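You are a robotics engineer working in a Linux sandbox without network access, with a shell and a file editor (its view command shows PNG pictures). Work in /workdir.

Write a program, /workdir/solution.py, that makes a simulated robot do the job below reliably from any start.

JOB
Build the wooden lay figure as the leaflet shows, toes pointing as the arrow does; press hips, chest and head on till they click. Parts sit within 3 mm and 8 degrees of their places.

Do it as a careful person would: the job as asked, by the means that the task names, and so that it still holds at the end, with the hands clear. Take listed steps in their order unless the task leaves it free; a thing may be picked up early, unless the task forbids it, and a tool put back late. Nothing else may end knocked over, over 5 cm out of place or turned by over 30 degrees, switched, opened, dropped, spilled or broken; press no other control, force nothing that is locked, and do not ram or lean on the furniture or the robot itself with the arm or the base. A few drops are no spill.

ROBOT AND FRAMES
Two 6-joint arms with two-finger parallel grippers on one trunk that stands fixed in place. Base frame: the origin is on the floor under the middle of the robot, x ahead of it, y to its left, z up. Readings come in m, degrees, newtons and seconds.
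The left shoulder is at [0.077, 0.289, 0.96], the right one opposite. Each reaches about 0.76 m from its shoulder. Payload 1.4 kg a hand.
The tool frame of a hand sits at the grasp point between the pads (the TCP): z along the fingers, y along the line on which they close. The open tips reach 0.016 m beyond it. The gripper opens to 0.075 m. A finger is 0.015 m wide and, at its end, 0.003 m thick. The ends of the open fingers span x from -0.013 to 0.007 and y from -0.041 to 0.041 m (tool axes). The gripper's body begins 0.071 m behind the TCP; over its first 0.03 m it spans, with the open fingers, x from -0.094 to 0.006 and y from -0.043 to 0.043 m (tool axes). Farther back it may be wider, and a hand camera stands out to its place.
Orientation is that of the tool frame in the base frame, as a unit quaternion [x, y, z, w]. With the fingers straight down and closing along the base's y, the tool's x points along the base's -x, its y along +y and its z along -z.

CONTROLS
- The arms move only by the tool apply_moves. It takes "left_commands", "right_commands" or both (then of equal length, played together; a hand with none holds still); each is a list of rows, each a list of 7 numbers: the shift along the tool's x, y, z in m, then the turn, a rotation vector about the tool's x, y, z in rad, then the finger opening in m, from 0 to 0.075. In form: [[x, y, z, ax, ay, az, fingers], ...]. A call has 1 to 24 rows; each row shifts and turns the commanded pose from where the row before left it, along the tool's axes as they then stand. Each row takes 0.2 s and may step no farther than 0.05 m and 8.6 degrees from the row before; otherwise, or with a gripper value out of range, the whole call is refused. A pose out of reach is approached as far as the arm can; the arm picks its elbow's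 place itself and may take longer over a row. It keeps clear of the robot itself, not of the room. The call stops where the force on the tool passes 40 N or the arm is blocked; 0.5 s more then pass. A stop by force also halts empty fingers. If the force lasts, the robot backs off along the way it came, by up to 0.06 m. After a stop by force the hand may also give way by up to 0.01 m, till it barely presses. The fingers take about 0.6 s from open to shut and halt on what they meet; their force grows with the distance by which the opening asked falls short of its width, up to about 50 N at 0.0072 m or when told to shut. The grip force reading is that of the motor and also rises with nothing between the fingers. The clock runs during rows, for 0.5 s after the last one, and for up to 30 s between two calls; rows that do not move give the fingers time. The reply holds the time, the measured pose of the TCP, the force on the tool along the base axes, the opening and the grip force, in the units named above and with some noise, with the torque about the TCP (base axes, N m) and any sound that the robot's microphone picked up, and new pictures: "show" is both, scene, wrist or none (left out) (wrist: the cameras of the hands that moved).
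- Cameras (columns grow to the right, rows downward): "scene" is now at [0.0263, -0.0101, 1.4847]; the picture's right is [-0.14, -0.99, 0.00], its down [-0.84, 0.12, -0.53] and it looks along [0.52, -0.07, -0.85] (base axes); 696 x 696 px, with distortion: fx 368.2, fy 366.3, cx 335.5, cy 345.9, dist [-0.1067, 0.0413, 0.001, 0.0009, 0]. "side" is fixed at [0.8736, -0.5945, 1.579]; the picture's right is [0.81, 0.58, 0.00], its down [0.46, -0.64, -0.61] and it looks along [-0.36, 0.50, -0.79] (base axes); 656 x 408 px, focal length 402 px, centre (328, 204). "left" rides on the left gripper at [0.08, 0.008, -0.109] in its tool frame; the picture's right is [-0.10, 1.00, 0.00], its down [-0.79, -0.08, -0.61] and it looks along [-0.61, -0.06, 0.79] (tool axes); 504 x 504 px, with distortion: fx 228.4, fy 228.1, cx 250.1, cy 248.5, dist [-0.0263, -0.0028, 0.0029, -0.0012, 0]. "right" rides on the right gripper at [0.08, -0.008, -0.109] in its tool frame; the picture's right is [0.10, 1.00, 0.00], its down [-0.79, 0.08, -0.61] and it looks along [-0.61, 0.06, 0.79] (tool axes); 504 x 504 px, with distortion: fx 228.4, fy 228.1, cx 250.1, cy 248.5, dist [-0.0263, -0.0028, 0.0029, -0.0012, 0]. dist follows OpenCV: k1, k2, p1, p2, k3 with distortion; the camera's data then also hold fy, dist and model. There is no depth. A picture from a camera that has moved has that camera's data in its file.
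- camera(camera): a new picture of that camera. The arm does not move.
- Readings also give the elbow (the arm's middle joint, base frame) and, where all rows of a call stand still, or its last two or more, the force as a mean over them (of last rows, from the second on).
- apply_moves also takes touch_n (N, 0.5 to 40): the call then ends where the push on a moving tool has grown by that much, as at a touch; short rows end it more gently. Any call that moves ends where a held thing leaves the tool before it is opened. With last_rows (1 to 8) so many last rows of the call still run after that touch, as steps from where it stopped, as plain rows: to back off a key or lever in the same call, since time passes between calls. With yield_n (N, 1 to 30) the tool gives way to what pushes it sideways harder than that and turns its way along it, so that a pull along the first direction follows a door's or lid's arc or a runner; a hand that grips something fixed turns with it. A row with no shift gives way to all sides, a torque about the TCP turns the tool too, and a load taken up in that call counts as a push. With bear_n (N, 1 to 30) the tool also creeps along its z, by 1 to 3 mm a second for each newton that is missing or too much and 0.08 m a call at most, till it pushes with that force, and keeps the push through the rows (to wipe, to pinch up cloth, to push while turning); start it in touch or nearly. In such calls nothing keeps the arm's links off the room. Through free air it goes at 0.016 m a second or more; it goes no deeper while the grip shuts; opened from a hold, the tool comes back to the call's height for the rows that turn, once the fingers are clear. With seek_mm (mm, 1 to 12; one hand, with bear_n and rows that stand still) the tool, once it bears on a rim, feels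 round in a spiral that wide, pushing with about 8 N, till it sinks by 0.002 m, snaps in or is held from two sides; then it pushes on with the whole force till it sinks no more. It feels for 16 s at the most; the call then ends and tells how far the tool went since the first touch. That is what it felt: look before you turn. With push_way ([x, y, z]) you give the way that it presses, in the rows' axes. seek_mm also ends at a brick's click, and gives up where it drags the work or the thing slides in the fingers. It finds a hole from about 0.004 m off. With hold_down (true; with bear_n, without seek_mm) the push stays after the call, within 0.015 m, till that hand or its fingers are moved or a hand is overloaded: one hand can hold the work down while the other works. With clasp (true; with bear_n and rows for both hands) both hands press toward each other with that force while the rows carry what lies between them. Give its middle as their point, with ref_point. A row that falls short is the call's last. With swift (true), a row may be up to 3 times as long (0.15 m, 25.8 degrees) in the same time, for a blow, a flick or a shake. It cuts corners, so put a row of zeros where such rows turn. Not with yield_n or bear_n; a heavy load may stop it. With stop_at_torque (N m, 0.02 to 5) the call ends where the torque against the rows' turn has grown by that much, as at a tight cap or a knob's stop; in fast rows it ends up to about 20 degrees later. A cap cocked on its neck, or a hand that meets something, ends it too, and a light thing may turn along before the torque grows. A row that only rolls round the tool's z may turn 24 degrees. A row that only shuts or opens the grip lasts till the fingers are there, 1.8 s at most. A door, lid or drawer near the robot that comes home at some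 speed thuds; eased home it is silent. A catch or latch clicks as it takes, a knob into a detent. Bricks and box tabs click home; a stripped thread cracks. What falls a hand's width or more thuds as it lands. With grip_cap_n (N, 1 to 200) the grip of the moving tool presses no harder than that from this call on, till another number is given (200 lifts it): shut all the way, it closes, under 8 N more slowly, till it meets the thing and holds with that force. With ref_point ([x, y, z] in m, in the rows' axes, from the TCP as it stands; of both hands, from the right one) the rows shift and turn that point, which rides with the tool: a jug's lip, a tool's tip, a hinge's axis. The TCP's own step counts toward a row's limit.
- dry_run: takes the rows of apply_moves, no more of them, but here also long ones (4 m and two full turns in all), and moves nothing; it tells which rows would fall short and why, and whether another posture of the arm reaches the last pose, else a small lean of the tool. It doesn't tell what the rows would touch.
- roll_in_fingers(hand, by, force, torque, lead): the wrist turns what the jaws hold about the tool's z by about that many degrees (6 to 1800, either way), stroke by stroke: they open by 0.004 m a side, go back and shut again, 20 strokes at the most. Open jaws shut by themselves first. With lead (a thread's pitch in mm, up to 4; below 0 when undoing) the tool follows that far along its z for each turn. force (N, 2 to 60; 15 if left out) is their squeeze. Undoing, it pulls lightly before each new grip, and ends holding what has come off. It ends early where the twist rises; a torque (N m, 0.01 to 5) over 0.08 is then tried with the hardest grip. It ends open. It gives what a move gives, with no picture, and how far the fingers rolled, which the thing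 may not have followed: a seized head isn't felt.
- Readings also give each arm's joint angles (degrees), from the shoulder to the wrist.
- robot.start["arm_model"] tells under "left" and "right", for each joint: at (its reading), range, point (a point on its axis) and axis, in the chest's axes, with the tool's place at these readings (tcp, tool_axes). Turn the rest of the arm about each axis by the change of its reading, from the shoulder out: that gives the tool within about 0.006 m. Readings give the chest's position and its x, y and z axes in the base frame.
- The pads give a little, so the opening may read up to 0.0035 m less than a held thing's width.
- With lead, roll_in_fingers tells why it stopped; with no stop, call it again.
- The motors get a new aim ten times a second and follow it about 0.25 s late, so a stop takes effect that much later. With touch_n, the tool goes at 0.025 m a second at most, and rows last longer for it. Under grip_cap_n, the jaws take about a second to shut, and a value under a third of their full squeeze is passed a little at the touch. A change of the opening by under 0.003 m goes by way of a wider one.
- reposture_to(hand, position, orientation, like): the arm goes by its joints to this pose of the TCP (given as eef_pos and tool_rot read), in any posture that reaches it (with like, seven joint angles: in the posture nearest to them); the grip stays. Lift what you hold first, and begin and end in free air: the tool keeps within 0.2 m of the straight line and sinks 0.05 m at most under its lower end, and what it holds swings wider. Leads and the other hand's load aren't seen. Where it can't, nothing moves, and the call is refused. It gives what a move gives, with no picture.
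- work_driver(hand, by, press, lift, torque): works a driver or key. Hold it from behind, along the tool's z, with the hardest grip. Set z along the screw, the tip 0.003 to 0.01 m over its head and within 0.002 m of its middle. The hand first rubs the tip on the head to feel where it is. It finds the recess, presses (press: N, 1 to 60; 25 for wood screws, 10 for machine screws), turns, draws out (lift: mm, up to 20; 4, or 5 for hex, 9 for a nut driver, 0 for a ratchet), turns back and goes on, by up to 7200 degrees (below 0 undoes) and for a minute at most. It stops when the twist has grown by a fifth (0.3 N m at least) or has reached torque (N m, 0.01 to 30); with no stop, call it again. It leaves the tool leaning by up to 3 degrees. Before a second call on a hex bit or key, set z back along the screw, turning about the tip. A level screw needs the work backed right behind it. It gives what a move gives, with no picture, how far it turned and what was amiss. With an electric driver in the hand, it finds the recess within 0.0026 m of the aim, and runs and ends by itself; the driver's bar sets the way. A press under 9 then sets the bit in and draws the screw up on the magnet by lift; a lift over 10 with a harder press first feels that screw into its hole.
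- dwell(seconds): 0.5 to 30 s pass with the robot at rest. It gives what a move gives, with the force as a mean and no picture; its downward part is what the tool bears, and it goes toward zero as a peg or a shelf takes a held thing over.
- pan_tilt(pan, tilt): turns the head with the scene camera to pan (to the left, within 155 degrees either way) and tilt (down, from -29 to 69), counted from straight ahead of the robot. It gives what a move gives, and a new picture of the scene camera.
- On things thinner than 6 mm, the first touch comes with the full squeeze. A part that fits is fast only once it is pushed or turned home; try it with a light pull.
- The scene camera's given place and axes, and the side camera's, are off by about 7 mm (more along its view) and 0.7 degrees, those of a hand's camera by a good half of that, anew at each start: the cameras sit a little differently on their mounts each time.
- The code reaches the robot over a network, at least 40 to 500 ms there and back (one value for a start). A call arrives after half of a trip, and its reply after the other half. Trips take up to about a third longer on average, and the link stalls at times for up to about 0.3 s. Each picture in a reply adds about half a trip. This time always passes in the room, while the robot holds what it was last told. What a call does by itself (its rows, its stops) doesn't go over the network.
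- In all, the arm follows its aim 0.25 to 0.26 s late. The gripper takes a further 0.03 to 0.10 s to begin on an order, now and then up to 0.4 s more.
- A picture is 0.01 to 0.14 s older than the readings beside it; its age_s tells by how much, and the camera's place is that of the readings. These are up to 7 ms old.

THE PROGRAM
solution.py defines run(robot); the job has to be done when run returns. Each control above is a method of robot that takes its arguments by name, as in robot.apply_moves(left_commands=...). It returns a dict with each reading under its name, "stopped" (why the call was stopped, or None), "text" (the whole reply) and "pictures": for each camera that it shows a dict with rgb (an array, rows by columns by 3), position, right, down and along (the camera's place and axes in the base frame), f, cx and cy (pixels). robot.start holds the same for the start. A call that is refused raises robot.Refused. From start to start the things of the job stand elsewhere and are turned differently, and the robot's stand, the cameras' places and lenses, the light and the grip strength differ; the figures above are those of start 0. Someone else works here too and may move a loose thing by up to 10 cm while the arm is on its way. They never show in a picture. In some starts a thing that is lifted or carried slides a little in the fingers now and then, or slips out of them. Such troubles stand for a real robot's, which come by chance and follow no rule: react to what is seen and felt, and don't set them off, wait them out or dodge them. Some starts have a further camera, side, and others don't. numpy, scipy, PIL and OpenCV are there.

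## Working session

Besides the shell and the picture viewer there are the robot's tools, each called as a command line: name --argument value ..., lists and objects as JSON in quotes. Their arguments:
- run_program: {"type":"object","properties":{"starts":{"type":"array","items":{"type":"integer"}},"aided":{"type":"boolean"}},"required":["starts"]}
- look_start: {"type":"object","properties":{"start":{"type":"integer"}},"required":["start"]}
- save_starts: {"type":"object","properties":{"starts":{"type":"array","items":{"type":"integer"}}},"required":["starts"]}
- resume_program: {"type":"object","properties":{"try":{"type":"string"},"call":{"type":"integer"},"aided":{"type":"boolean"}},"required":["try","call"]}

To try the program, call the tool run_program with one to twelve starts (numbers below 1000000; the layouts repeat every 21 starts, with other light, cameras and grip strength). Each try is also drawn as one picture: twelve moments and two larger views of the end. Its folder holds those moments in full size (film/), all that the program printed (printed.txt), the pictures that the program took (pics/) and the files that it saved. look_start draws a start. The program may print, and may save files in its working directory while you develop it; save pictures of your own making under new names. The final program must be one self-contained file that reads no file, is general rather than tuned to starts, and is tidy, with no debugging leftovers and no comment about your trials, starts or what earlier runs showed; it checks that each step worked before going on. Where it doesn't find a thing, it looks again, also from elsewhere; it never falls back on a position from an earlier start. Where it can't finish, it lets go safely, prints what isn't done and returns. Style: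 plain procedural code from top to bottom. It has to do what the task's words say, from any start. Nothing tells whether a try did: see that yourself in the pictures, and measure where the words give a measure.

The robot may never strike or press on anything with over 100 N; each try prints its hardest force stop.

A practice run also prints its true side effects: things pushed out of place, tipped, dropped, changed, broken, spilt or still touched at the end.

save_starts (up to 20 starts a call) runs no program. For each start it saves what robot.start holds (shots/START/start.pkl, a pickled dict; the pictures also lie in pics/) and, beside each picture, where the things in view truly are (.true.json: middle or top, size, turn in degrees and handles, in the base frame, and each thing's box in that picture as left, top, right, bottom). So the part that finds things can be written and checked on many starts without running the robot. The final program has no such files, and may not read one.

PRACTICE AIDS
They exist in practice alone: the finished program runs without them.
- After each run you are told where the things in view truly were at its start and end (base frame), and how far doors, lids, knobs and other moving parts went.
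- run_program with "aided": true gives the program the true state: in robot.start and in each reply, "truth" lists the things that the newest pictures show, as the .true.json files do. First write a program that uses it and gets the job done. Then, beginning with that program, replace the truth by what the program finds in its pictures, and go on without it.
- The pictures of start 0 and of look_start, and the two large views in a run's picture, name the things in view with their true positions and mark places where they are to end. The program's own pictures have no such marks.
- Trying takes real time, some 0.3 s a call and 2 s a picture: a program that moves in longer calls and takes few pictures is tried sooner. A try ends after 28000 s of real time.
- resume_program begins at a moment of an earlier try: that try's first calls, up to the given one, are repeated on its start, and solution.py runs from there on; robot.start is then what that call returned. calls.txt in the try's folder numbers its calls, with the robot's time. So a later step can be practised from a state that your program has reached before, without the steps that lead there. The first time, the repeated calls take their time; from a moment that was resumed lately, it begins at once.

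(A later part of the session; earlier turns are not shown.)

```bash
cd /workdir; wc -l src/*.py; ls runs | tail -20; cat src/10_head.py src/20_parts.py src/30_arm.py
```

```text
   126 src/10_head.py
    87 src/20_parts.py
    90 src/30_arm.py
   157 src/40_filter.py
   285 src/50_measure.py
    38 src/55_mat.py
   194 src/57_recognise.py
   120 src/60_space.py
   189 src/65_motion.py
   179 src/70_plan.py
   193 src/75_survey.py
   391 src/80_act.py
   126 src/90_run.py
  2175 total
026_start0
026_start1
026_start2
026_start3
026_start4
026_start5
026_start6
026_start7
026_start9
027_start7
028_start10
028_start11
028_start12
028_start13
028_start14
028_start16
028_start17
028_start18
028_start19
028_start8
"""Builds the wooden lay figure on its stand.

One Kalman filter holds the errors of the arms and cameras and the pose of every part, and is fed with the
outlines of the parts in the pictures. One hand threads a part while the other hand's camera watches from the side.
Poses are 4x4 matrices in the base frame; lengths are in metres, angles in radians, unless a name says otherwise.
"""
import re
from functools import partial
from types import SimpleNamespace as Record

import cv2
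import numpy as np
from scipy.ndimage import maximum_filter
from scipy.sparse.csgraph import dijkstra
from scipy.spatial import ConvexHull
from scipy.spatial.transform import Rotation

MM, DEG = 1e-3, np.pi / 180
X, Y, Z = 0, 1, 2
UP = np.array([0., 0., 1.])
HANDS = ('left', 'right')
OTHER = {'left': 'right', 'right': 'left'}
SIDE = {'left': 1, 'right': -1}
MAT_TOP, TABLE_TOP = .739, .730
MAT_SIZE = np.array([.55, .84])
SIX_SIDES = np.r_[np.eye(3), -np.eye(3)]
NOTHING = np.zeros((0, 4))
LIGHT, DARK, BARE, BLACK, GREY, SOMBRE = range(6)

world = Record()


class Setback(Exception):
    """A step did not work; the caller looks at the scene again and goes on from what it finds."""


class NoWay(Setback):
    """An arm has no way to go where it should; nothing has moved."""


# ---------------------------------------------------------------------------------------------------- geometry

def norm(v):
    return np.sqrt(np.sum(np.square(v), axis=-1))


def unit(v):
    return v / (norm(v)[..., None] + 1e-12)


def grid(*axes):
    return np.stack(np.meshgrid(*axes, indexing='ij'), -1).reshape(-1, len(axes)).astype(float)


def shift(*v):
    v = np.asarray(v[0] if len(v) == 1 else v, float)
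    T = np.tile(np.eye(4), v.shape[:-1] + (1, 1))
    T[..., :3, 3] = v
    return T


def turn(axis, angle):
    i, j = (axis + 1) % 3, (axis + 2) % 3
    T = np.tile(np.eye(4), np.shape(angle) + (1, 1))
    T[..., i, i] = T[..., j, j] = np.cos(angle)
    T[..., j, i] = np.sin(angle)
    T[..., i, j] = -T[..., j, i]
    return T


def nudged(T, step):
    """T shifted by step[:3] and turned about its own origin by the rotation vector step[3:]."""
    out = T.copy()
    out[:3, :3] = cv2.Rodrigues(np.array(step[3:], float))[0] @ T[:3, :3]
    out[:3, 3] += step[:3]
    return out


def difference(A, B):
    """The step that nudges B into A."""
    return np.r_[A[:3, 3] - B[:3, 3], Rotation.from_matrix(A[:3, :3] @ B[:3, :3].T).as_rotvec()]


def inverse(T):
    out = np.zeros_like(T)
    out[..., :3, :3] = np.swapaxes(T[..., :3, :3], -1, -2)
    out[..., :3, 3:] = -out[..., :3, :3] @ T[..., :3, 3:]
    out[..., 3, 3] = 1
    return out


def apply(T, points):
    return points @ np.swapaxes(T[..., :3, :3], -1, -2) + (T[..., None, :3, 3] if np.ndim(points) > 1 else T[..., :3, 3])


def heading(v):
    return np.arctan2(v[..., Y], v[..., X])


def wrap(angle, period=2 * np.pi):
    return (angle + period / 2) % period - period / 2


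def on_plane(x, y, yaw, z=MAT_TOP):
    return shift(np.stack(np.broadcast_arrays(x, y, z), -1)) @ turn(Z, yaw)


def facets(points, bevels):
    """Planes (outward normal, offset) of the convex hull, with further planes that touch it from the given sides."""
    return np.unique(np.round(np.r_[ConvexHull(points).equations, np.c_[bevels, -(points @ bevels.T).max(0)]], 5), axis=0)


def moved(T, spheres):
    centres = apply(T, spheres[:, :3])
    return np.concatenate([centres, np.broadcast_to(spheres[:, 3:], centres.shape[:-1] + (1,))], -1)


def sphere_gap(a, b):
    return (norm(a[..., None, :3] - b[:, :3]) - a[..., 3:] - b[:, 3]).min((-1, -2), initial=1.)


def chain(a, b, radius, gap):
    """Spheres (x, y, z, radius) along a line."""
    n = int(norm(np.subtract(b, a)) / gap) + 2
    return np.c_[np.linspace(a, b, n), np.full(n, radius)]


# ---------------------------------------------------------------------------------------------------- the parts
# Each part's frame has its origin at the mouth of its bore and z along the bore. The figure faces -y.

def lathe(radii, heights, squash=1., sides=24):
    """Vertices of a turned piece. Millimetres in, metres out; a pair of heights is spread evenly."""
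    z = np.linspace(*heights, len(radii)) if len(heights) == 2 else heights
    a = np.arange(sides) * 2 * np.pi / sides
    return np.array([(r * np.cos(t), r * np.sin(t) * squash, h) for r, h in zip(radii, z) for t in a]) * MM


def ball(centre, radius):
    a = np.linspace(.15, np.pi - .15, 11)
    return lathe(radius * np.sin(a), -radius * np.cos(a)) + centre


def spheres_in(points):
    """A few spheres that fill a convex piece to within 2 mm of its surface."""
    planes = facets(points, SIX_SIDES)
    step = max(1.5 * MM, np.ptp(points, axis=0).max() / 30)
    cells = grid(*[(a + b) / 2 + step * np.arange(-n, n + 1) for a, b in zip(points.min(0), points.max(0))
                   for n in [int((b - a) / 2 / step)]])
    depth = -np.max([cells @ p[:3] + p[3] for p in planes], axis=0)
    inner = np.c_[cells, depth][depth > .55 * depth.max()]
    skin = np.r_[cells[(depth > 0) & (depth < step)], points[::3]]
    covers = np.array([norm(skin - s[:3]) < s[3] + 2 * MM for s in inner])
    chosen = []
    while covers.sum(1).max() > len(skin) / 300:
        chosen.append(covers.sum(1).argmax())
        covers = covers[:, ~covers[chosen[-1]]]
    return inner[chosen] + [0, 0, 0, .5 * MM]


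def shape(pieces, ways, grips, makeshifts=(), leans=((X, 90),), rods=(), pins=(), flips=False, bored=True):
    """ways: how many turns about z look alike (0: any). grips: (point in mm, azimuths in degrees or None, width).
    makeshifts: further grips, in which it may turn. leans: the ways it can lie other than upright (axis, degrees).
    flips: whether it is the same upside down. bored: whether its bore goes right through."""
    points = np.vstack([p for _, p in pieces])
    spheres = [spheres_in(p) for m, p in pieces if m != BARE]
    spheres += [chain(a, b, r, 2 * r) for a, b, r in list(rods) + list(pins)]
    return Record(pieces=pieces, ways=ways, grips=grips, makeshifts=makeshifts, leans=leans, rods=rods, flips=flips,
                  bored=bored, points=points, spheres=np.vstack(spheres), height=points[:, Z].max(),
                  middle=(points.min(0) + points.max(0)) / 2)


FOOT_SECTIONS = [(12, 3.5, 3.2, 7), (8, 6.4, 5.4, 12.5), (1, 7.3, 6.5, 13), (-6, 7.8, 6.2, 13), (-12, 8.1, 7, 10.8),
                 (-18, 8.3, 8.1, 7.8), (-24, 6.4, 5.6, 6.6), (-30, 3.6, 3.6, 4.8)]
FOOT = np.array([(s * w, y, z) for y, low, high, top in FOOT_SECTIONS for s in (-1, 1)
                 for w, z in ((low, 0), (low, top / 2), (high, top))]) * MM
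ARROW = np.array([(-11.5, -36.5, 20), (11.5, -36.5, 20), (0, -52.5, 20)]) * MM
LEG_RODS = [shift(s * .018, 0, .020) for s in (-1, 1)]
ARM_RODS = [shift(s * .0329, 0, .043) @ turn(Y, s * 28 * DEG) for s in (-1, 1)]
LEG_ROD_LENGTH, ARM_ROD_LENGTH, ROD_RADIUS = .143, .097, .002
CROSSWISE = (0, 90, 180, 270)

SHAPES = {
    'stand': shape([(DARK, lathe([62, 62, 56.5], [5.5, 14.3, 20.2], sides=72)), (BARE, ARROW)], 1,
                   [((s * 18, 0, 148), None, 4) for s in (-1, 1)], leans=(),
                   rods=[(T[:3, 3], apply(T, UP * LEG_ROD_LENGTH), ROD_RADIUS) for T in LEG_RODS], bored=False),
    'foot': shape([(LIGHT, FOOT)], 1, [((0, y, z), (90, 270), 16) for y, z in ((2, 7), (-6, 7), (-15, 5.5))],
                  [((0, -9, 4.7), (0, 180), 42)], leans=((Y, 90), (Y, -90), (Y, 180))),
    'shin': shape([(LIGHT, lathe([5.5, 6.1, 6.7, 7.2, 7.6, 8.05, 8.2, 7.8, 6.3], [0, 49.2]))], 0, [((0, 0, 33), None, 17)]),
    'knee': shape([(DARK, lathe([5.2, 6.6, 7.6, 8.1, 8.3, 8.1, 7.6, 6.6, 5.2], [0, 14]))], 0, [((0, 0, 7), None, 17)],
                  flips=True),
    'thigh': shape([(LIGHT, lathe([6.6, 7.6, 8.6, 9.4, 10, 10.5, 10.5, 9.9, 8.3], [0, 54.2]))], 0, [((0, 0, 36), None, 22)]),
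    'hips': shape([(LIGHT, lathe([23.7, 26.8, 29.5, 29.8, 29.6, 28, 25, 21.8, 10.5], [0, 30], .55, 40))], 2,
                  [((0, 0, 45), CROSSWISE, 6), ((0, 0, 14), (0, 180), 33)], pins=[(UP * .03, UP * .054, .0035)], bored=False),
    'waist': shape([(DARK, lathe([8.7, 10.6, 11.8, 12.5, 12.8, 12.5, 11.8, 10.6, 8.7], [0, 13.7]))], 0,
                   [((0, 0, 7), None, 26)], leans=((X, 45), (X, 90)), flips=True),
    'chest': shape([(LIGHT, lathe([18.3, 21, 24.5, 27, 28.5, 28.8, 27.3, 14.3], [0, 7.7, 15.4, 23, 30.7, 38.4, 46, 53.3], .6, 40))]
                   + [(DARK, ball(T[:3, 3], 9.4)) for T in ARM_RODS], 2,
                   [((0, 0, 39), (0, 180), 34.5), ((0, 0, 60), None, 5)],
                   rods=[(apply(T, UP * .009), apply(T, UP * ARM_ROD_LENGTH), ROD_RADIUS) for T in ARM_RODS],
                   pins=[(UP * .053, UP * .062, .0025)], bored=False),
    'head': shape([(LIGHT, lathe([6, 8.8, 10.8, 12.6, 13.6, 13.3, 11.3, 8.1, 4.2],
                                 [13, 14.5, 18, 23.3, 29.6, 35.8, 41.1, 44.7, 46])),
                   (DARK, lathe([7.5, 6.4], [0, 14]))], 0, [((0, 0, 31), None, 27)], bored=False),
    'upper arm': shape([(LIGHT, lathe([6.2, 7.2, 7.8, 7.85, 7.85, 7.65, 7.3, 6.8, 6.3], [0, 31.3])),
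                        (DARK, lathe([4.9, 6.7, 7.1, 6.7, 5.2], [31.3, 42]))], 0,
                       [((0, 0, 18), None, 16), ((0, 0, 36.5), None, 14)]),
    'forearm': shape([(LIGHT, lathe([5.7, 6.6, 6.8, 6.7, 6.4, 6, 5.7, 5.2, 4.7], [0, 35.2]))], 0,
                     [((0, 0, 17), None, 13), ((0, 0, 29), None, 11)]),
    'hand': shape([(LIGHT, lathe([5.4, 6.5, 7.9, 8.5, 8.9, 8.6, 8.05, 6.7, 3.2], [0, 29.2], .75))], 2,
                  [((0, 0, 16), (0,), 14)], [((0, 0, 16), (30, 60, 75, 90, 105, 120, 150), 16.5)], bored=False),
}
KIT = ['stand', 'hips', 'waist', 'chest', 'head'] + 2 * ['foot', 'shin', 'knee', 'thigh', 'upper arm', 'forearm', 'hand']


# ---------------------------------------------------------------------------------------------------- the arms

SHOULDER = {h: np.array([.06, .3 * SIDE[h], .96]) for h in HANDS}
LINKS = [shift(0, 0, 0), shift(.02, 0, 0), shift(0, 0, .264), shift(-.06, 0, .2449), shift(0, 0, .074), shift(0, 0, 0)]
AXES = (Z, Y, Y, Y, X, Z)
TOOL = np.array([.0439, 0, .1663])
LOWEST, HIGHEST = np.array([-140, -85, 18, -88, -88, -118]) * DEG, np.array([140, 100, 170, 88, 88, 118]) * DEG
STIFFNESS = np.array([80., 80., 80., 10., 10., 10.])
LENS = {h: np.array([.08, .008 * SIDE[h], -.109]) for h in HANDS}
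WIDEST = .075


def frames(hand, q):
    """Poses of the six joints and, last, of the tool."""
    T, out = shift(SHOULDER[hand]), []
    for j in range(6):
        T = T @ LINKS[j] @ turn(AXES[j], q[..., j])
        out.append(T)
    return np.stack(out + [T @ shift(TOOL)], -3)


def joint_twists(F):
    """For each joint, the velocity of the base frame's origin and the spin that it gives the tool."""
    spin = F[range(6), :3, AXES]
    return np.c_[np.cross(F[:6, :3, 3], spin), spin].T


def joints_for(hand, T):
    """Joint angles for tool poses; NaN where the arm is too short."""
    wrist = T[..., :3, 3] - T[..., :3, :3] @ TOOL - SHOULDER[hand]
    swing = heading(wrist)
    M = turn(Z, -swing) @ T
    pitch = wrap(np.arctan2(M[..., 0, 2], M[..., 2, 2]) - np.pi / 2) + np.pi / 2
    upper, fore, bend = LINKS[2][Z, 3], norm(LINKS[3][:3, 3]), np.arctan2(-LINKS[3][X, 3], LINKS[3][Z, 3])
    r = norm(wrist[..., :2]) - LINKS[1][X, 3] - LINKS[4][Z, 3] * np.sin(pitch)
    z = wrist[..., Z] - LINKS[4][Z, 3] * np.cos(pitch)
    cosine = (r * r + z * z - upper ** 2 - fore ** 2) / (2 * upper * fore)
    elbow = np.arccos(np.where(abs(cosine) <= 1, cosine, np.nan))
    lift = np.arctan2(r, z) - np.arctan2(fore * np.sin(elbow), upper + fore * np.cos(elbow))
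    return np.stack([swing, lift, elbow + bend, pitch - lift - elbow - bend, -np.arcsin(np.clip(M[..., 1, 2], -1, 1)),
                     np.arctan2(M[..., 1, 0], M[..., 1, 1])], -1)


def aimed(azimuth, tilt):
    """Tool orientation with the fingers tilted from straight down toward an azimuth, closing horizontally."""
    return turn(Z, azimuth) @ turn(Y, np.pi - tilt)


def slab(*sections, bevels=SIX_SIDES):
    """A convex piece from sections (z, x from, x to, y from, y to) in mm; returns its corners and planes."""
    corners = np.array([(x, y, z) for z, x0, x1, y0, y1 in sections for x in (x0, x1) for y in (y0, y1)]) * MM
    return corners, facets(corners, bevels)


FINGER = [slab((16, -5.5, 5.5, 0, 3), (2, -17, 6, 0, 5.5), bevels=unit(grid([-1, 0, 1], [-1, 0, 1], [.45, 1.3]))),
          slab((2, -17, 6, 0, 5.5), (-42, -53, 6, 0, 24)),
          slab((-42, -53, 6, 0, 24), (-64, -76, 7, 0, 28), (-72, -90, 7, 0, 28))]
HAND_BODY = [slab((-66, -94, 7, -48, 48), (-102, -94, 7, -48, 48)), slab((-100, -76, -12, -32, 32), (-200, -76, -12, -32, 32))]
CAMERA = {h: [slab(*[(z, x0, x1, 8 * SIDE[h] - 14, 8 * SIDE[h] + 14) for z, x0, x1 in
                     ((-100, 84, 88), (-116, 64, 101), (-123, 66, 104), (-139, 80, 84))]),
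              slab((-104, 0, 75, -10, 10), (-128, 0, 85, -10, 10))] for h in HANDS}


def hand_pieces(hand, opening, camera=True):
    """The convex pieces (corners, planes) of a gripper in its tool frame."""
    pieces = []
    for s in (-1, 1):
        for corners, planes in FINGER:
            planes = planes * [1, s, 1, 1]
            planes[:, 3] -= planes[:, Y] * s * opening / 2
            pieces.append((corners * [1, s, 1] + [0, s * opening / 2, 0], planes))
    return pieces + HAND_BODY + (CAMERA[hand] if camera else [])


ARM_PIECES = [(1, slab((-40, -42, 42, -50, 50), (300, -42, 42, -50, 50))),
              (2, slab((-40, -60, 40, -42, 42), (30, -100, 40, -42, 42), (280, -95, -25, -42, 42))),
              (3, slab((-35, -42, 42, -45, 45), (112, -42, 42, -45, 45))),
              (3, slab(*[(z, -95, -35, -y, y) for z, y in ((35, 15), (58, 31), (87, 31), (105, 13))]))]


def arm_spheres(hand, F, opening):
    """An arm with the joint poses F as coarse spheres, from the fingers back to the shoulder."""
    side = [[(-.001, s * opening / 2, .008, .01), (-.009, s * (opening / 2 + .006), -.012, .017),
             (-.018, s * (opening / 2 + .01), -.04, .03), (-.016, s * .035, -.078, .035), (-.07, s * .035, -.078, .035)]
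            for s in (-1, 1)]
    local = [(6, np.vstack(side)), (6, chain(LENS[hand] + [.007, 0, -.01], (0, 0, -.11), .022, .03)),
             (6, chain((-.044, 0, -.1), (-.044, 0, -.16), .04, .04)), (3, np.array([(0, 0, .074, .055), (-.065, 0, .07, .044), (0, 0, 0, .055)])),
             (2, chain((-.06, 0, .245), (-.03, 0, .02), .055, .05)), (1, chain((0, 0, .264), (0, 0, 0), .06, .06))]
    return np.concatenate([moved(F[..., i, :, :], spheres) for i, spheres in local], -2)
```

```bash
cd /workdir; cat src/60_space.py src/65_motion.py
```

```text
# ---------------------------------------------------------------------------------------------------- free space

PEGS = np.array([(x, y, 3, 3) for x, y in [(-95, 340), (-175, 340), (-95, 210), (-175, 210), (-167, -332)]
                 + [(-67, -140 - 50 * i) for i in range(6)]]) * MM
LEAFLET_RIM = np.vstack([chain(LEAFLET[0][a], LEAFLET[0][b], .006, .012) for a, b in ((0, 4), (4, 5), (5, 1))])
BEAM, POST = slab((740, -200, 165, -415, 415), (905, -200, 165, -415, 415)), slab((900, -60, 60, -60, 60), (1550, -60, 60, -60, 60))
BEAM_RIM = chain((.157, -.22, .897), (.157, .22, .897), .011, .015)
ARM_GAP, TRAVEL_GAP, LEAST_GAP = .025, .02, .003
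HOME = {h: joints_for(h, shift(SHOULDER[h]) @ turn(Z, SIDE[h] * 35 * DEG) @ shift(.25, 0, .14) @ aimed(0, 45 * DEG)) for h in HANDS}


def room_spheres(ignore=()):
    return np.vstack([present_spheres(ignore), BEAM_RIM, moved(pose(world.mat), np.r_[PEGS, LEAFLET_RIM])])


def arm_at(hand, q, opening):
    """An arm at one or more postures, as spheres that include the gap that the other arm has to keep."""
    return arm_spheres(hand, true_frames(hand, q), opening).reshape(-1, 4) + [0, 0, 0, ARM_GAP]


def strain(hand, q):
    """A cost that grows near the joints' limits and is infinite beyond them."""
    q = q - world.x[six(OFFSETS[hand])]
    spare = np.nan_to_num(np.minimum(q - LOWEST, HIGHEST - q), nan=-1)
    cost = np.exp(-spare / (np.array([8, 8, 14, 6, 10, 10]) * DEG)).sum(-1) * 2 + .25 * (q[..., 4] ** 2 + .3 * q[..., 5] ** 2)
    return np.where((spare > 0).all(-1), cost, np.inf)


def outside(piece, points):
    planes = piece[1].astype(np.float32)
    return (planes[:, :3] @ points.reshape(-1, 3).T.astype(np.float32) + planes[:, 3:]).max(0).reshape(points.shape[:-1])


def table_gap(points):
    """How far points lie from the leaflet and the robot's beam, and above the table and any lost thing that may stand on it."""
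    unseen = max([0] + [t.shape.spheres[:, Z].max() for t in lost()])
    return np.min([points[..., Z] - level(points) - unseen, outside(BEAM, points),
                   outside(LEAFLET, apply(inverse(pose(world.mat)), points))], axis=0)


def clearance(hand, q, opening, spheres, load=NOTHING):
    """For each posture, the smallest gap of the arm and its load to the room and to the spheres."""
    if len(q) > 300:
        return np.concatenate([clearance(hand, some, opening, spheres, load) for some in np.array_split(q, 2)])
    F = true_frames(hand, q)
    cargo = moved(F[:, -1], load)
    coarse = np.concatenate([arm_spheres(hand, F, opening)[:, :-8], cargo], 1)
    gap = (norm(coarse[..., :3] - SHOULDER[hand]) - coarse[..., 3]).min(1) - .08
    for piece, leeway in (POST, 0), (BEAM, .015):
        gap = np.minimum(gap, (outside(piece, coarse[..., :3]) - coarse[..., 3]).min(1) + leeway)
    gap = np.minimum(gap, (table_gap(cargo[..., :3]) - cargo[..., 3]).min(1, initial=.05))
    for link, pieces in [(6, hand_pieces(hand, opening))] + [(i, [piece]) for i, piece in ARM_PIECES]:
        corners = np.vstack([c for c, _ in pieces])
        allowance = np.where((link == 6) & (corners[:, Z] > 0), 3.5 * MM, -4 * MM) + (link == 1)
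        gap = np.minimum(gap, (table_gap(apply(F[:, link], corners)) + allowance).min(1))
        corners = np.r_[corners, load[:, :3]] if link == 6 else corners
        middle, half = (corners.max(0) + corners.min(0)) / 2, np.ptp(corners, axis=0) / 2
        centres = apply(F[:, link], middle)
        squares = np.square(centres).sum(1)[:, None] - 2 * centres @ spheres[:, :3].T + np.square(spheres[:, :3]).sum(1)
        n, m = np.nonzero(squares < np.square(norm(half) + spheres[:, 3] + .03))
        local = np.einsum('ni,nij->nj', spheres[m, :3] - F[n, link, :3, 3], F[n, link, :3, :3])
        near = (abs(local - middle) - half).max(1, initial=-1) < spheres[m, 3] + .04
        n, local, radii = n[near], local[near], spheres[m[near], 3]
        gaps = [(planes[:, :3] @ local.T + planes[:, 3:]).max(0) for _, planes in pieces]
        gaps += [norm(local - s[:3]) - s[3] for s in load if link == 6]
        np.minimum.at(gap, n, np.min(gaps, axis=0) - radii)
    return gap


def sweep_length(a, b):
    """Roughly how far the farthest part of an arm travels between postures."""
    return norm((a - b) * [.55, .55, .45, .25, .19, .13])


def by_ways(hand, ends, count):
    """Postures that a way between two others may pass through: some regular ones and so many at random."""
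    tools = true_frames(hand, ends)[:, -1]
    inward = unit((SHOULDER[hand] - tools[:, :3, 3]) * [1, 1, 0])
    poses = [shift(UP * up + inward * back) @ tools @ shift(0, 0, -out)
             for up, back, out in grid([0, .05, .12, .2], [0, .1], [0, .06])[1:]]
    poses += [shift(SHOULDER[hand]) @ turn(Z, swing * DEG) @ shift(r, 0, z) @ aimed(0, 45 * DEG)[None]
              for swing, r, z in grid(np.arange(-60, 61, 20), [.26, .38], [-.03, .08, .2])]
    steps = (world.random.normal(size=(count, 6)) + np.r_[UP, 0, 0, 0]) * spread(90, 20) * np.linspace(.2, 1, count)[:, None]
    poses += [[nudged(tool, step) for tool in tools] for step in steps]
    vias = np.vstack([solve(hand, np.vstack(poses)), HOME[hand]])
    return vias[np.isfinite(strain(hand, vias))]


def route(hand, goal, opening):
    """Postures by which the arm reaches the goal, as clear of everything as may be."""
    thing, other = held(hand), OTHER[hand]
    load = moved(inverse(pose(hand)) @ pose(thing), thing.shape.spheres) if thing else NOTHING
    spheres = np.vstack([room_spheres([thing]), arm_at(other, true_joints(other), world.opening[other])])
    ends = np.array([true_joints(hand), goal])
    end_gaps = clearance(hand, ends, opening, spheres, load)
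    for gap, growth, count in (TRAVEL_GAP, .2, 0), (.015, .1, 25), (.01, .03, 60), (.006, 0, 90):
        vias = by_ways(hand, ends, count)
        nodes = np.r_[ends, vias[clearance(hand, vias, opening, spheres, load) > gap / 2]]
        off_mat = ~on_mat(true_frames(hand, nodes)[:, -1, :3, 3]) * (.3 if thing else 0)
        lengths = sweep_length(nodes[:, None], nodes) + .05 + off_mat + off_mat[:, None]
        checked = set()
        for _ in range(250):
            total, before = dijkstra(lengths, indices=0, return_predecessors=True)
            if not np.isfinite(total[1]):
                break
            path = [1]
            while path[0]:
                path.insert(0, before[path[0]])
            for a, b in [edge for edge in zip(path, path[1:]) if edge not in checked]:
                q = np.linspace(nodes[a], nodes[b], int(sweep_length(nodes[a], nodes[b]) / .012) + 2)
                wanted = np.minimum((end_gaps + growth * sweep_length(q[:, None], ends)).min(1) - 2 * MM, gap)
                if (clearance(hand, q, opening, spheres, load) < wanted).any():
                    lengths[a, b] = lengths[b, a] = np.inf
                    break
                checked.add((a, b))
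            else:
                return nodes[path[1:]]
    raise NoWay(f'the {hand} arm has no free way')


# ---------------------------------------------------------------------------------------------------- moving

USUAL_SAG = np.array([0, .2, .1, 0, 0, 0]) * DEG
MOST_LAG = 9.7 * DEG


def read_pose(reply, hand):
    T = shift(reply[hand + '_eef_pos'])
    T[:3, :3] = Rotation.from_quat(reply[hand + '_tool_rot']).as_matrix()
    return T


def note(reply):
    """Takes a reply's readings into the estimate."""
    for hand in HANDS:
        q = joints_for(hand, read_pose(reply, hand))
        if not np.isfinite(q).all():
            a, s = np.array(reply[hand + '_joint angles']), -SIDE[hand]
            q = np.array([s * a[0], a[1], a[3], a[4], s * (a[5] - 90), s * a[6]]) * DEG
        travelled = q - world.joints.get(hand, q)
        age_play(hand, travelled)
        world.sag[hand] = USUAL_SAG + (world.sag[hand] - USUAL_SAG) * np.exp(-norm(travelled) / (40 * DEG))
        world.joints[hand], world.opening[hand] = q, reply[hand + '_opening']
    world.sounds += re.findall('snap|click|pop', str(reply.get('heard')))
    world.reply = reply
    return reply


def take_command(hand):
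    """Makes the pose at which the tool stands its commanded pose."""
    reply = world.reply
    world.aim[hand], world.sent[hand] = world.joints[hand], read_pose(reply, hand)
    try:
        note(world.robot.reposture_to(hand=hand, position=reply[hand + '_eef_pos'], orientation=reply[hand + '_tool_rot'],
                                      like=reply[hand + '_joint angles']))
    except world.robot.Refused:
        pass


def command(hand, q, push=None):
    """What to ask of the soft joints for the true posture q, with the tool pushing with the given force."""
    F = frames(hand, q)
    twists = joint_twists(F)
    push = world.push[hand] if push is None else push
    give = (push @ twists[:3] + np.cross(F[-1, :3, 3], push) @ twists[3:]) / STIFFNESS
    give /= max(1, abs(give).max() / MOST_LAG)
    return q - world.x[six(OFFSETS[hand])] - world.x[six(PLAYS[hand])] - world.sag[hand] + give


def rows_to(hand, tools):
    """Rows that lead the commanded pose through these poses; the robot counts in steps of 0.1 mm."""
    rows = []
    for tool in tools:
        step = np.round(difference(inverse(world.sent[hand]) @ tool, np.eye(4)), 4)
        world.sent[hand] = world.sent[hand] @ nudged(np.eye(4), step)
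        rows.append([*step.tolist(), world.grip[hand]])
    return rows


def mount(thing, step, height=0.):
    anchor(thing, 'mounted', step, pose(step) @ shift(UP * height), spread([.3, .3, 1], [.7, .7, 4 * (thing.shape.ways > 0)]))
    step.thing, step.good, thing.step = thing, False, None


def note_fall(thing):
    """A thing has left the fingers: it is taken to be on its rod or on the table below, till a look tells."""
    world.push[thing.parent], thing.doubted = np.zeros(3), True
    if thing.step:
        mount(thing, thing.step)
    else:
        set_loose(thing, shift(UP * (MAT_TOP - pose(thing)[Z, 3])) @ pose(thing), 5, 5)


def send(rows, **options):
    """Plays rows for one or both hands. After a stop, their commands start anew from where they stand."""
    reply = note(world.robot.apply_moves(**{hand + '_commands': rows[hand] for hand in rows}, **options))
    trouble = reply['stopped']
    for hand in HANDS:
        thing = held(hand)
        if reply['stopped'] and hand in rows:
            world.aim[hand], world.sent[hand] = world.joints[hand], read_pose(reply, hand)
        if thing and not world.grip[hand] and (world.opening[hand] < max(thing.width - .008, .001) or 'left the tool' in str(trouble)):
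            note_fall(thing)
            trouble = f'the {thing.kind} slipped out of the fingers'
    if trouble:
        raise Setback(trouble)
    return reply


def play(hand, commands, opening=None, **options):
    """Leads the arm's command through these joint angles, each taking one row or as many as it needs."""
    if not np.isfinite(commands).all():
        raise NoWay(f'the {hand} arm cannot reach')
    world.grip[hand] = world.grip[hand] if opening is None else float(np.clip(opening, 0, WIDEST))
    path = [world.aim[hand]]
    for q in commands:
        tools = frames(hand, np.linspace(path[-1], q, 9))[:, -1]
        steps = np.array([difference(a, b) for a, b in zip(tools[1:], tools)])
        count = int(8 * max(norm(steps[:, :3]).max() / .045, norm(steps[:, 3:]).max() / (8 * DEG))) + 1
        path += list(np.linspace(path[-1], q, count + 1)[1:])
    tools = frames(hand, np.array(path[1:]))[:, -1]
    for i in range(0, len(tools), 24):
        send({hand: rows_to(hand, tools[i:i + 24])}, **options)
    world.aim[hand] = path[-1]


def set_fingers(hand, opening, **options):
    play(hand, [world.aim[hand]], opening, **options)


def travel(hand, goal, opening=None):
    """Takes the arm to a posture by a free way."""
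    if opening and clearance(hand, true_joints(hand)[None], opening, room_spheres())[0] < 2 * LEAST_GAP:
        opening = None
    way = route(hand, goal, opening or world.opening[hand])
    play(hand, [world.aim[hand]] + [command(hand, q) for q in np.repeat(way, 2, axis=0)[:-1]], opening)
    if norm(difference(pose(hand), true_frames(hand, goal)[-1]) / spread(25, 10)) > 1:
        world.aim[hand] = world.joints[hand]
        raise Setback(f'the {hand} arm did not arrive')


def glide(hand, tool, learn=0., push=None, pace=1.):
    """Moves the tool straight to a pose, so smoothly that the joints trail their commands evenly.
    The share learn of what they trail by is asked for on top from then on. Returns how far off the tool ends."""
    goal = solve(hand, tool)
    if not np.isfinite(goal).all():
        raise NoWay(f'the {hand} arm cannot reach')
    start, end = frames(hand, np.array([world.aim[hand], command(hand, goal, push)]))[:, -1]
    change = difference(end, start)
    t = np.linspace(0, 1, int(2 * np.sqrt(max(norm(change[:3]), .1 * norm(change[3:])) / MM) / pace) + 4)[1:]
    play(hand, joints_for(hand, np.array([nudged(start, change * s) for s in t * t * (3 - 2 * t)])))
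    world.sag[hand] = np.clip(world.sag[hand] + learn * (true_joints(hand) - goal), -3 * DEG, 3 * DEG)
    return (inverse(tool) @ pose(hand))[:3, 3]


def relax(hand):
    """Takes away whatever the tool pushes with."""
    world.push[hand] = np.zeros(3)
    glide(hand, pose(hand), pace=1.5)


def back(tool, distance):
    """A tool pose drawn back along its fingers."""
    return tool @ shift(0, 0, -distance)


def go_home(*hands):
    """Takes the arms out of the way; the other arm goes first if it bars the way."""
    for hand in hands:
        if sweep_length(true_joints(hand), HOME[hand]) > .04:
            try:
                travel(hand, HOME[hand], None if held(hand) else WIDEST)
            except NoWay:
                for mover in OTHER[hand], hand:
                    travel(mover, HOME[mover], None if held(mover) else WIDEST)


def look(*cameras):
    """New views from the scene camera or from the given hands, with the arms at rest."""
    rows = {h: [[0.] * 6 + [world.grip[h]]] for h in HANDS if h in cameras or 'scene' in cameras}
    reply = send(rows, show='scene' if 'scene' in cameras else 'wrist')
    return [classify(new_view(camera, reply['pictures'][camera])) for camera in cameras]


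def behind(eye, points, spheres):
    """Whether any of the spheres stands between the eye and one of the points."""
    rays, offsets = unit(points - eye), spheres[:, :3] - eye
    along = np.clip(rays @ offsets.T, 0, norm(points - eye)[:, None] - .01)
    return (norm(offsets - along[..., None] * rays[:, None]) < spheres[:, 3]).any()


def viewpoint(hand, probes, preference, spheres, screens=(), hiders=NOTHING):
    """The posture that shows the probes to the hand's camera; preference(directions, distances) is a further cost."""
    target, screens = probes.mean(0), [(pose(world.mat), LEAFLET), *screens]
    swing, tilt, below, distance = grid(np.arange(-90, 91, 15) * DEG, np.arange(-15, 76, 10) * DEG,
                                        np.array([8, 20, 30]) * DEG, [.14, .18, .22, .28, .35, .45]).T
    tools = aimed(heading(target - SHOULDER[hand]) + swing, tilt)
    directions = (tools @ turn(Y, -below))[:, :3, Z]
    eyes = target - directions * distance[:, None]
    q = solve(hand, shift(eyes) @ tools @ shift(-LENS[hand]))
    cost = strain(hand, q) + preference(directions, distance) + (30 * DEG - below)
    order = np.argsort(cost)[:np.isfinite(cost).sum()]
    for some in np.array_split(order, len(order) // 60 + 1):
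        for i in some[clearance(hand, q[some], WIDEST, spheres) > TRAVEL_GAP] if len(some) else ():
            if not screened(eyes[i], probes, screens, .004).any() and not behind(eyes[i], probes, hiders):
                return q[i]
    raise NoWay(f'the {hand} hand has no place to look from')
```

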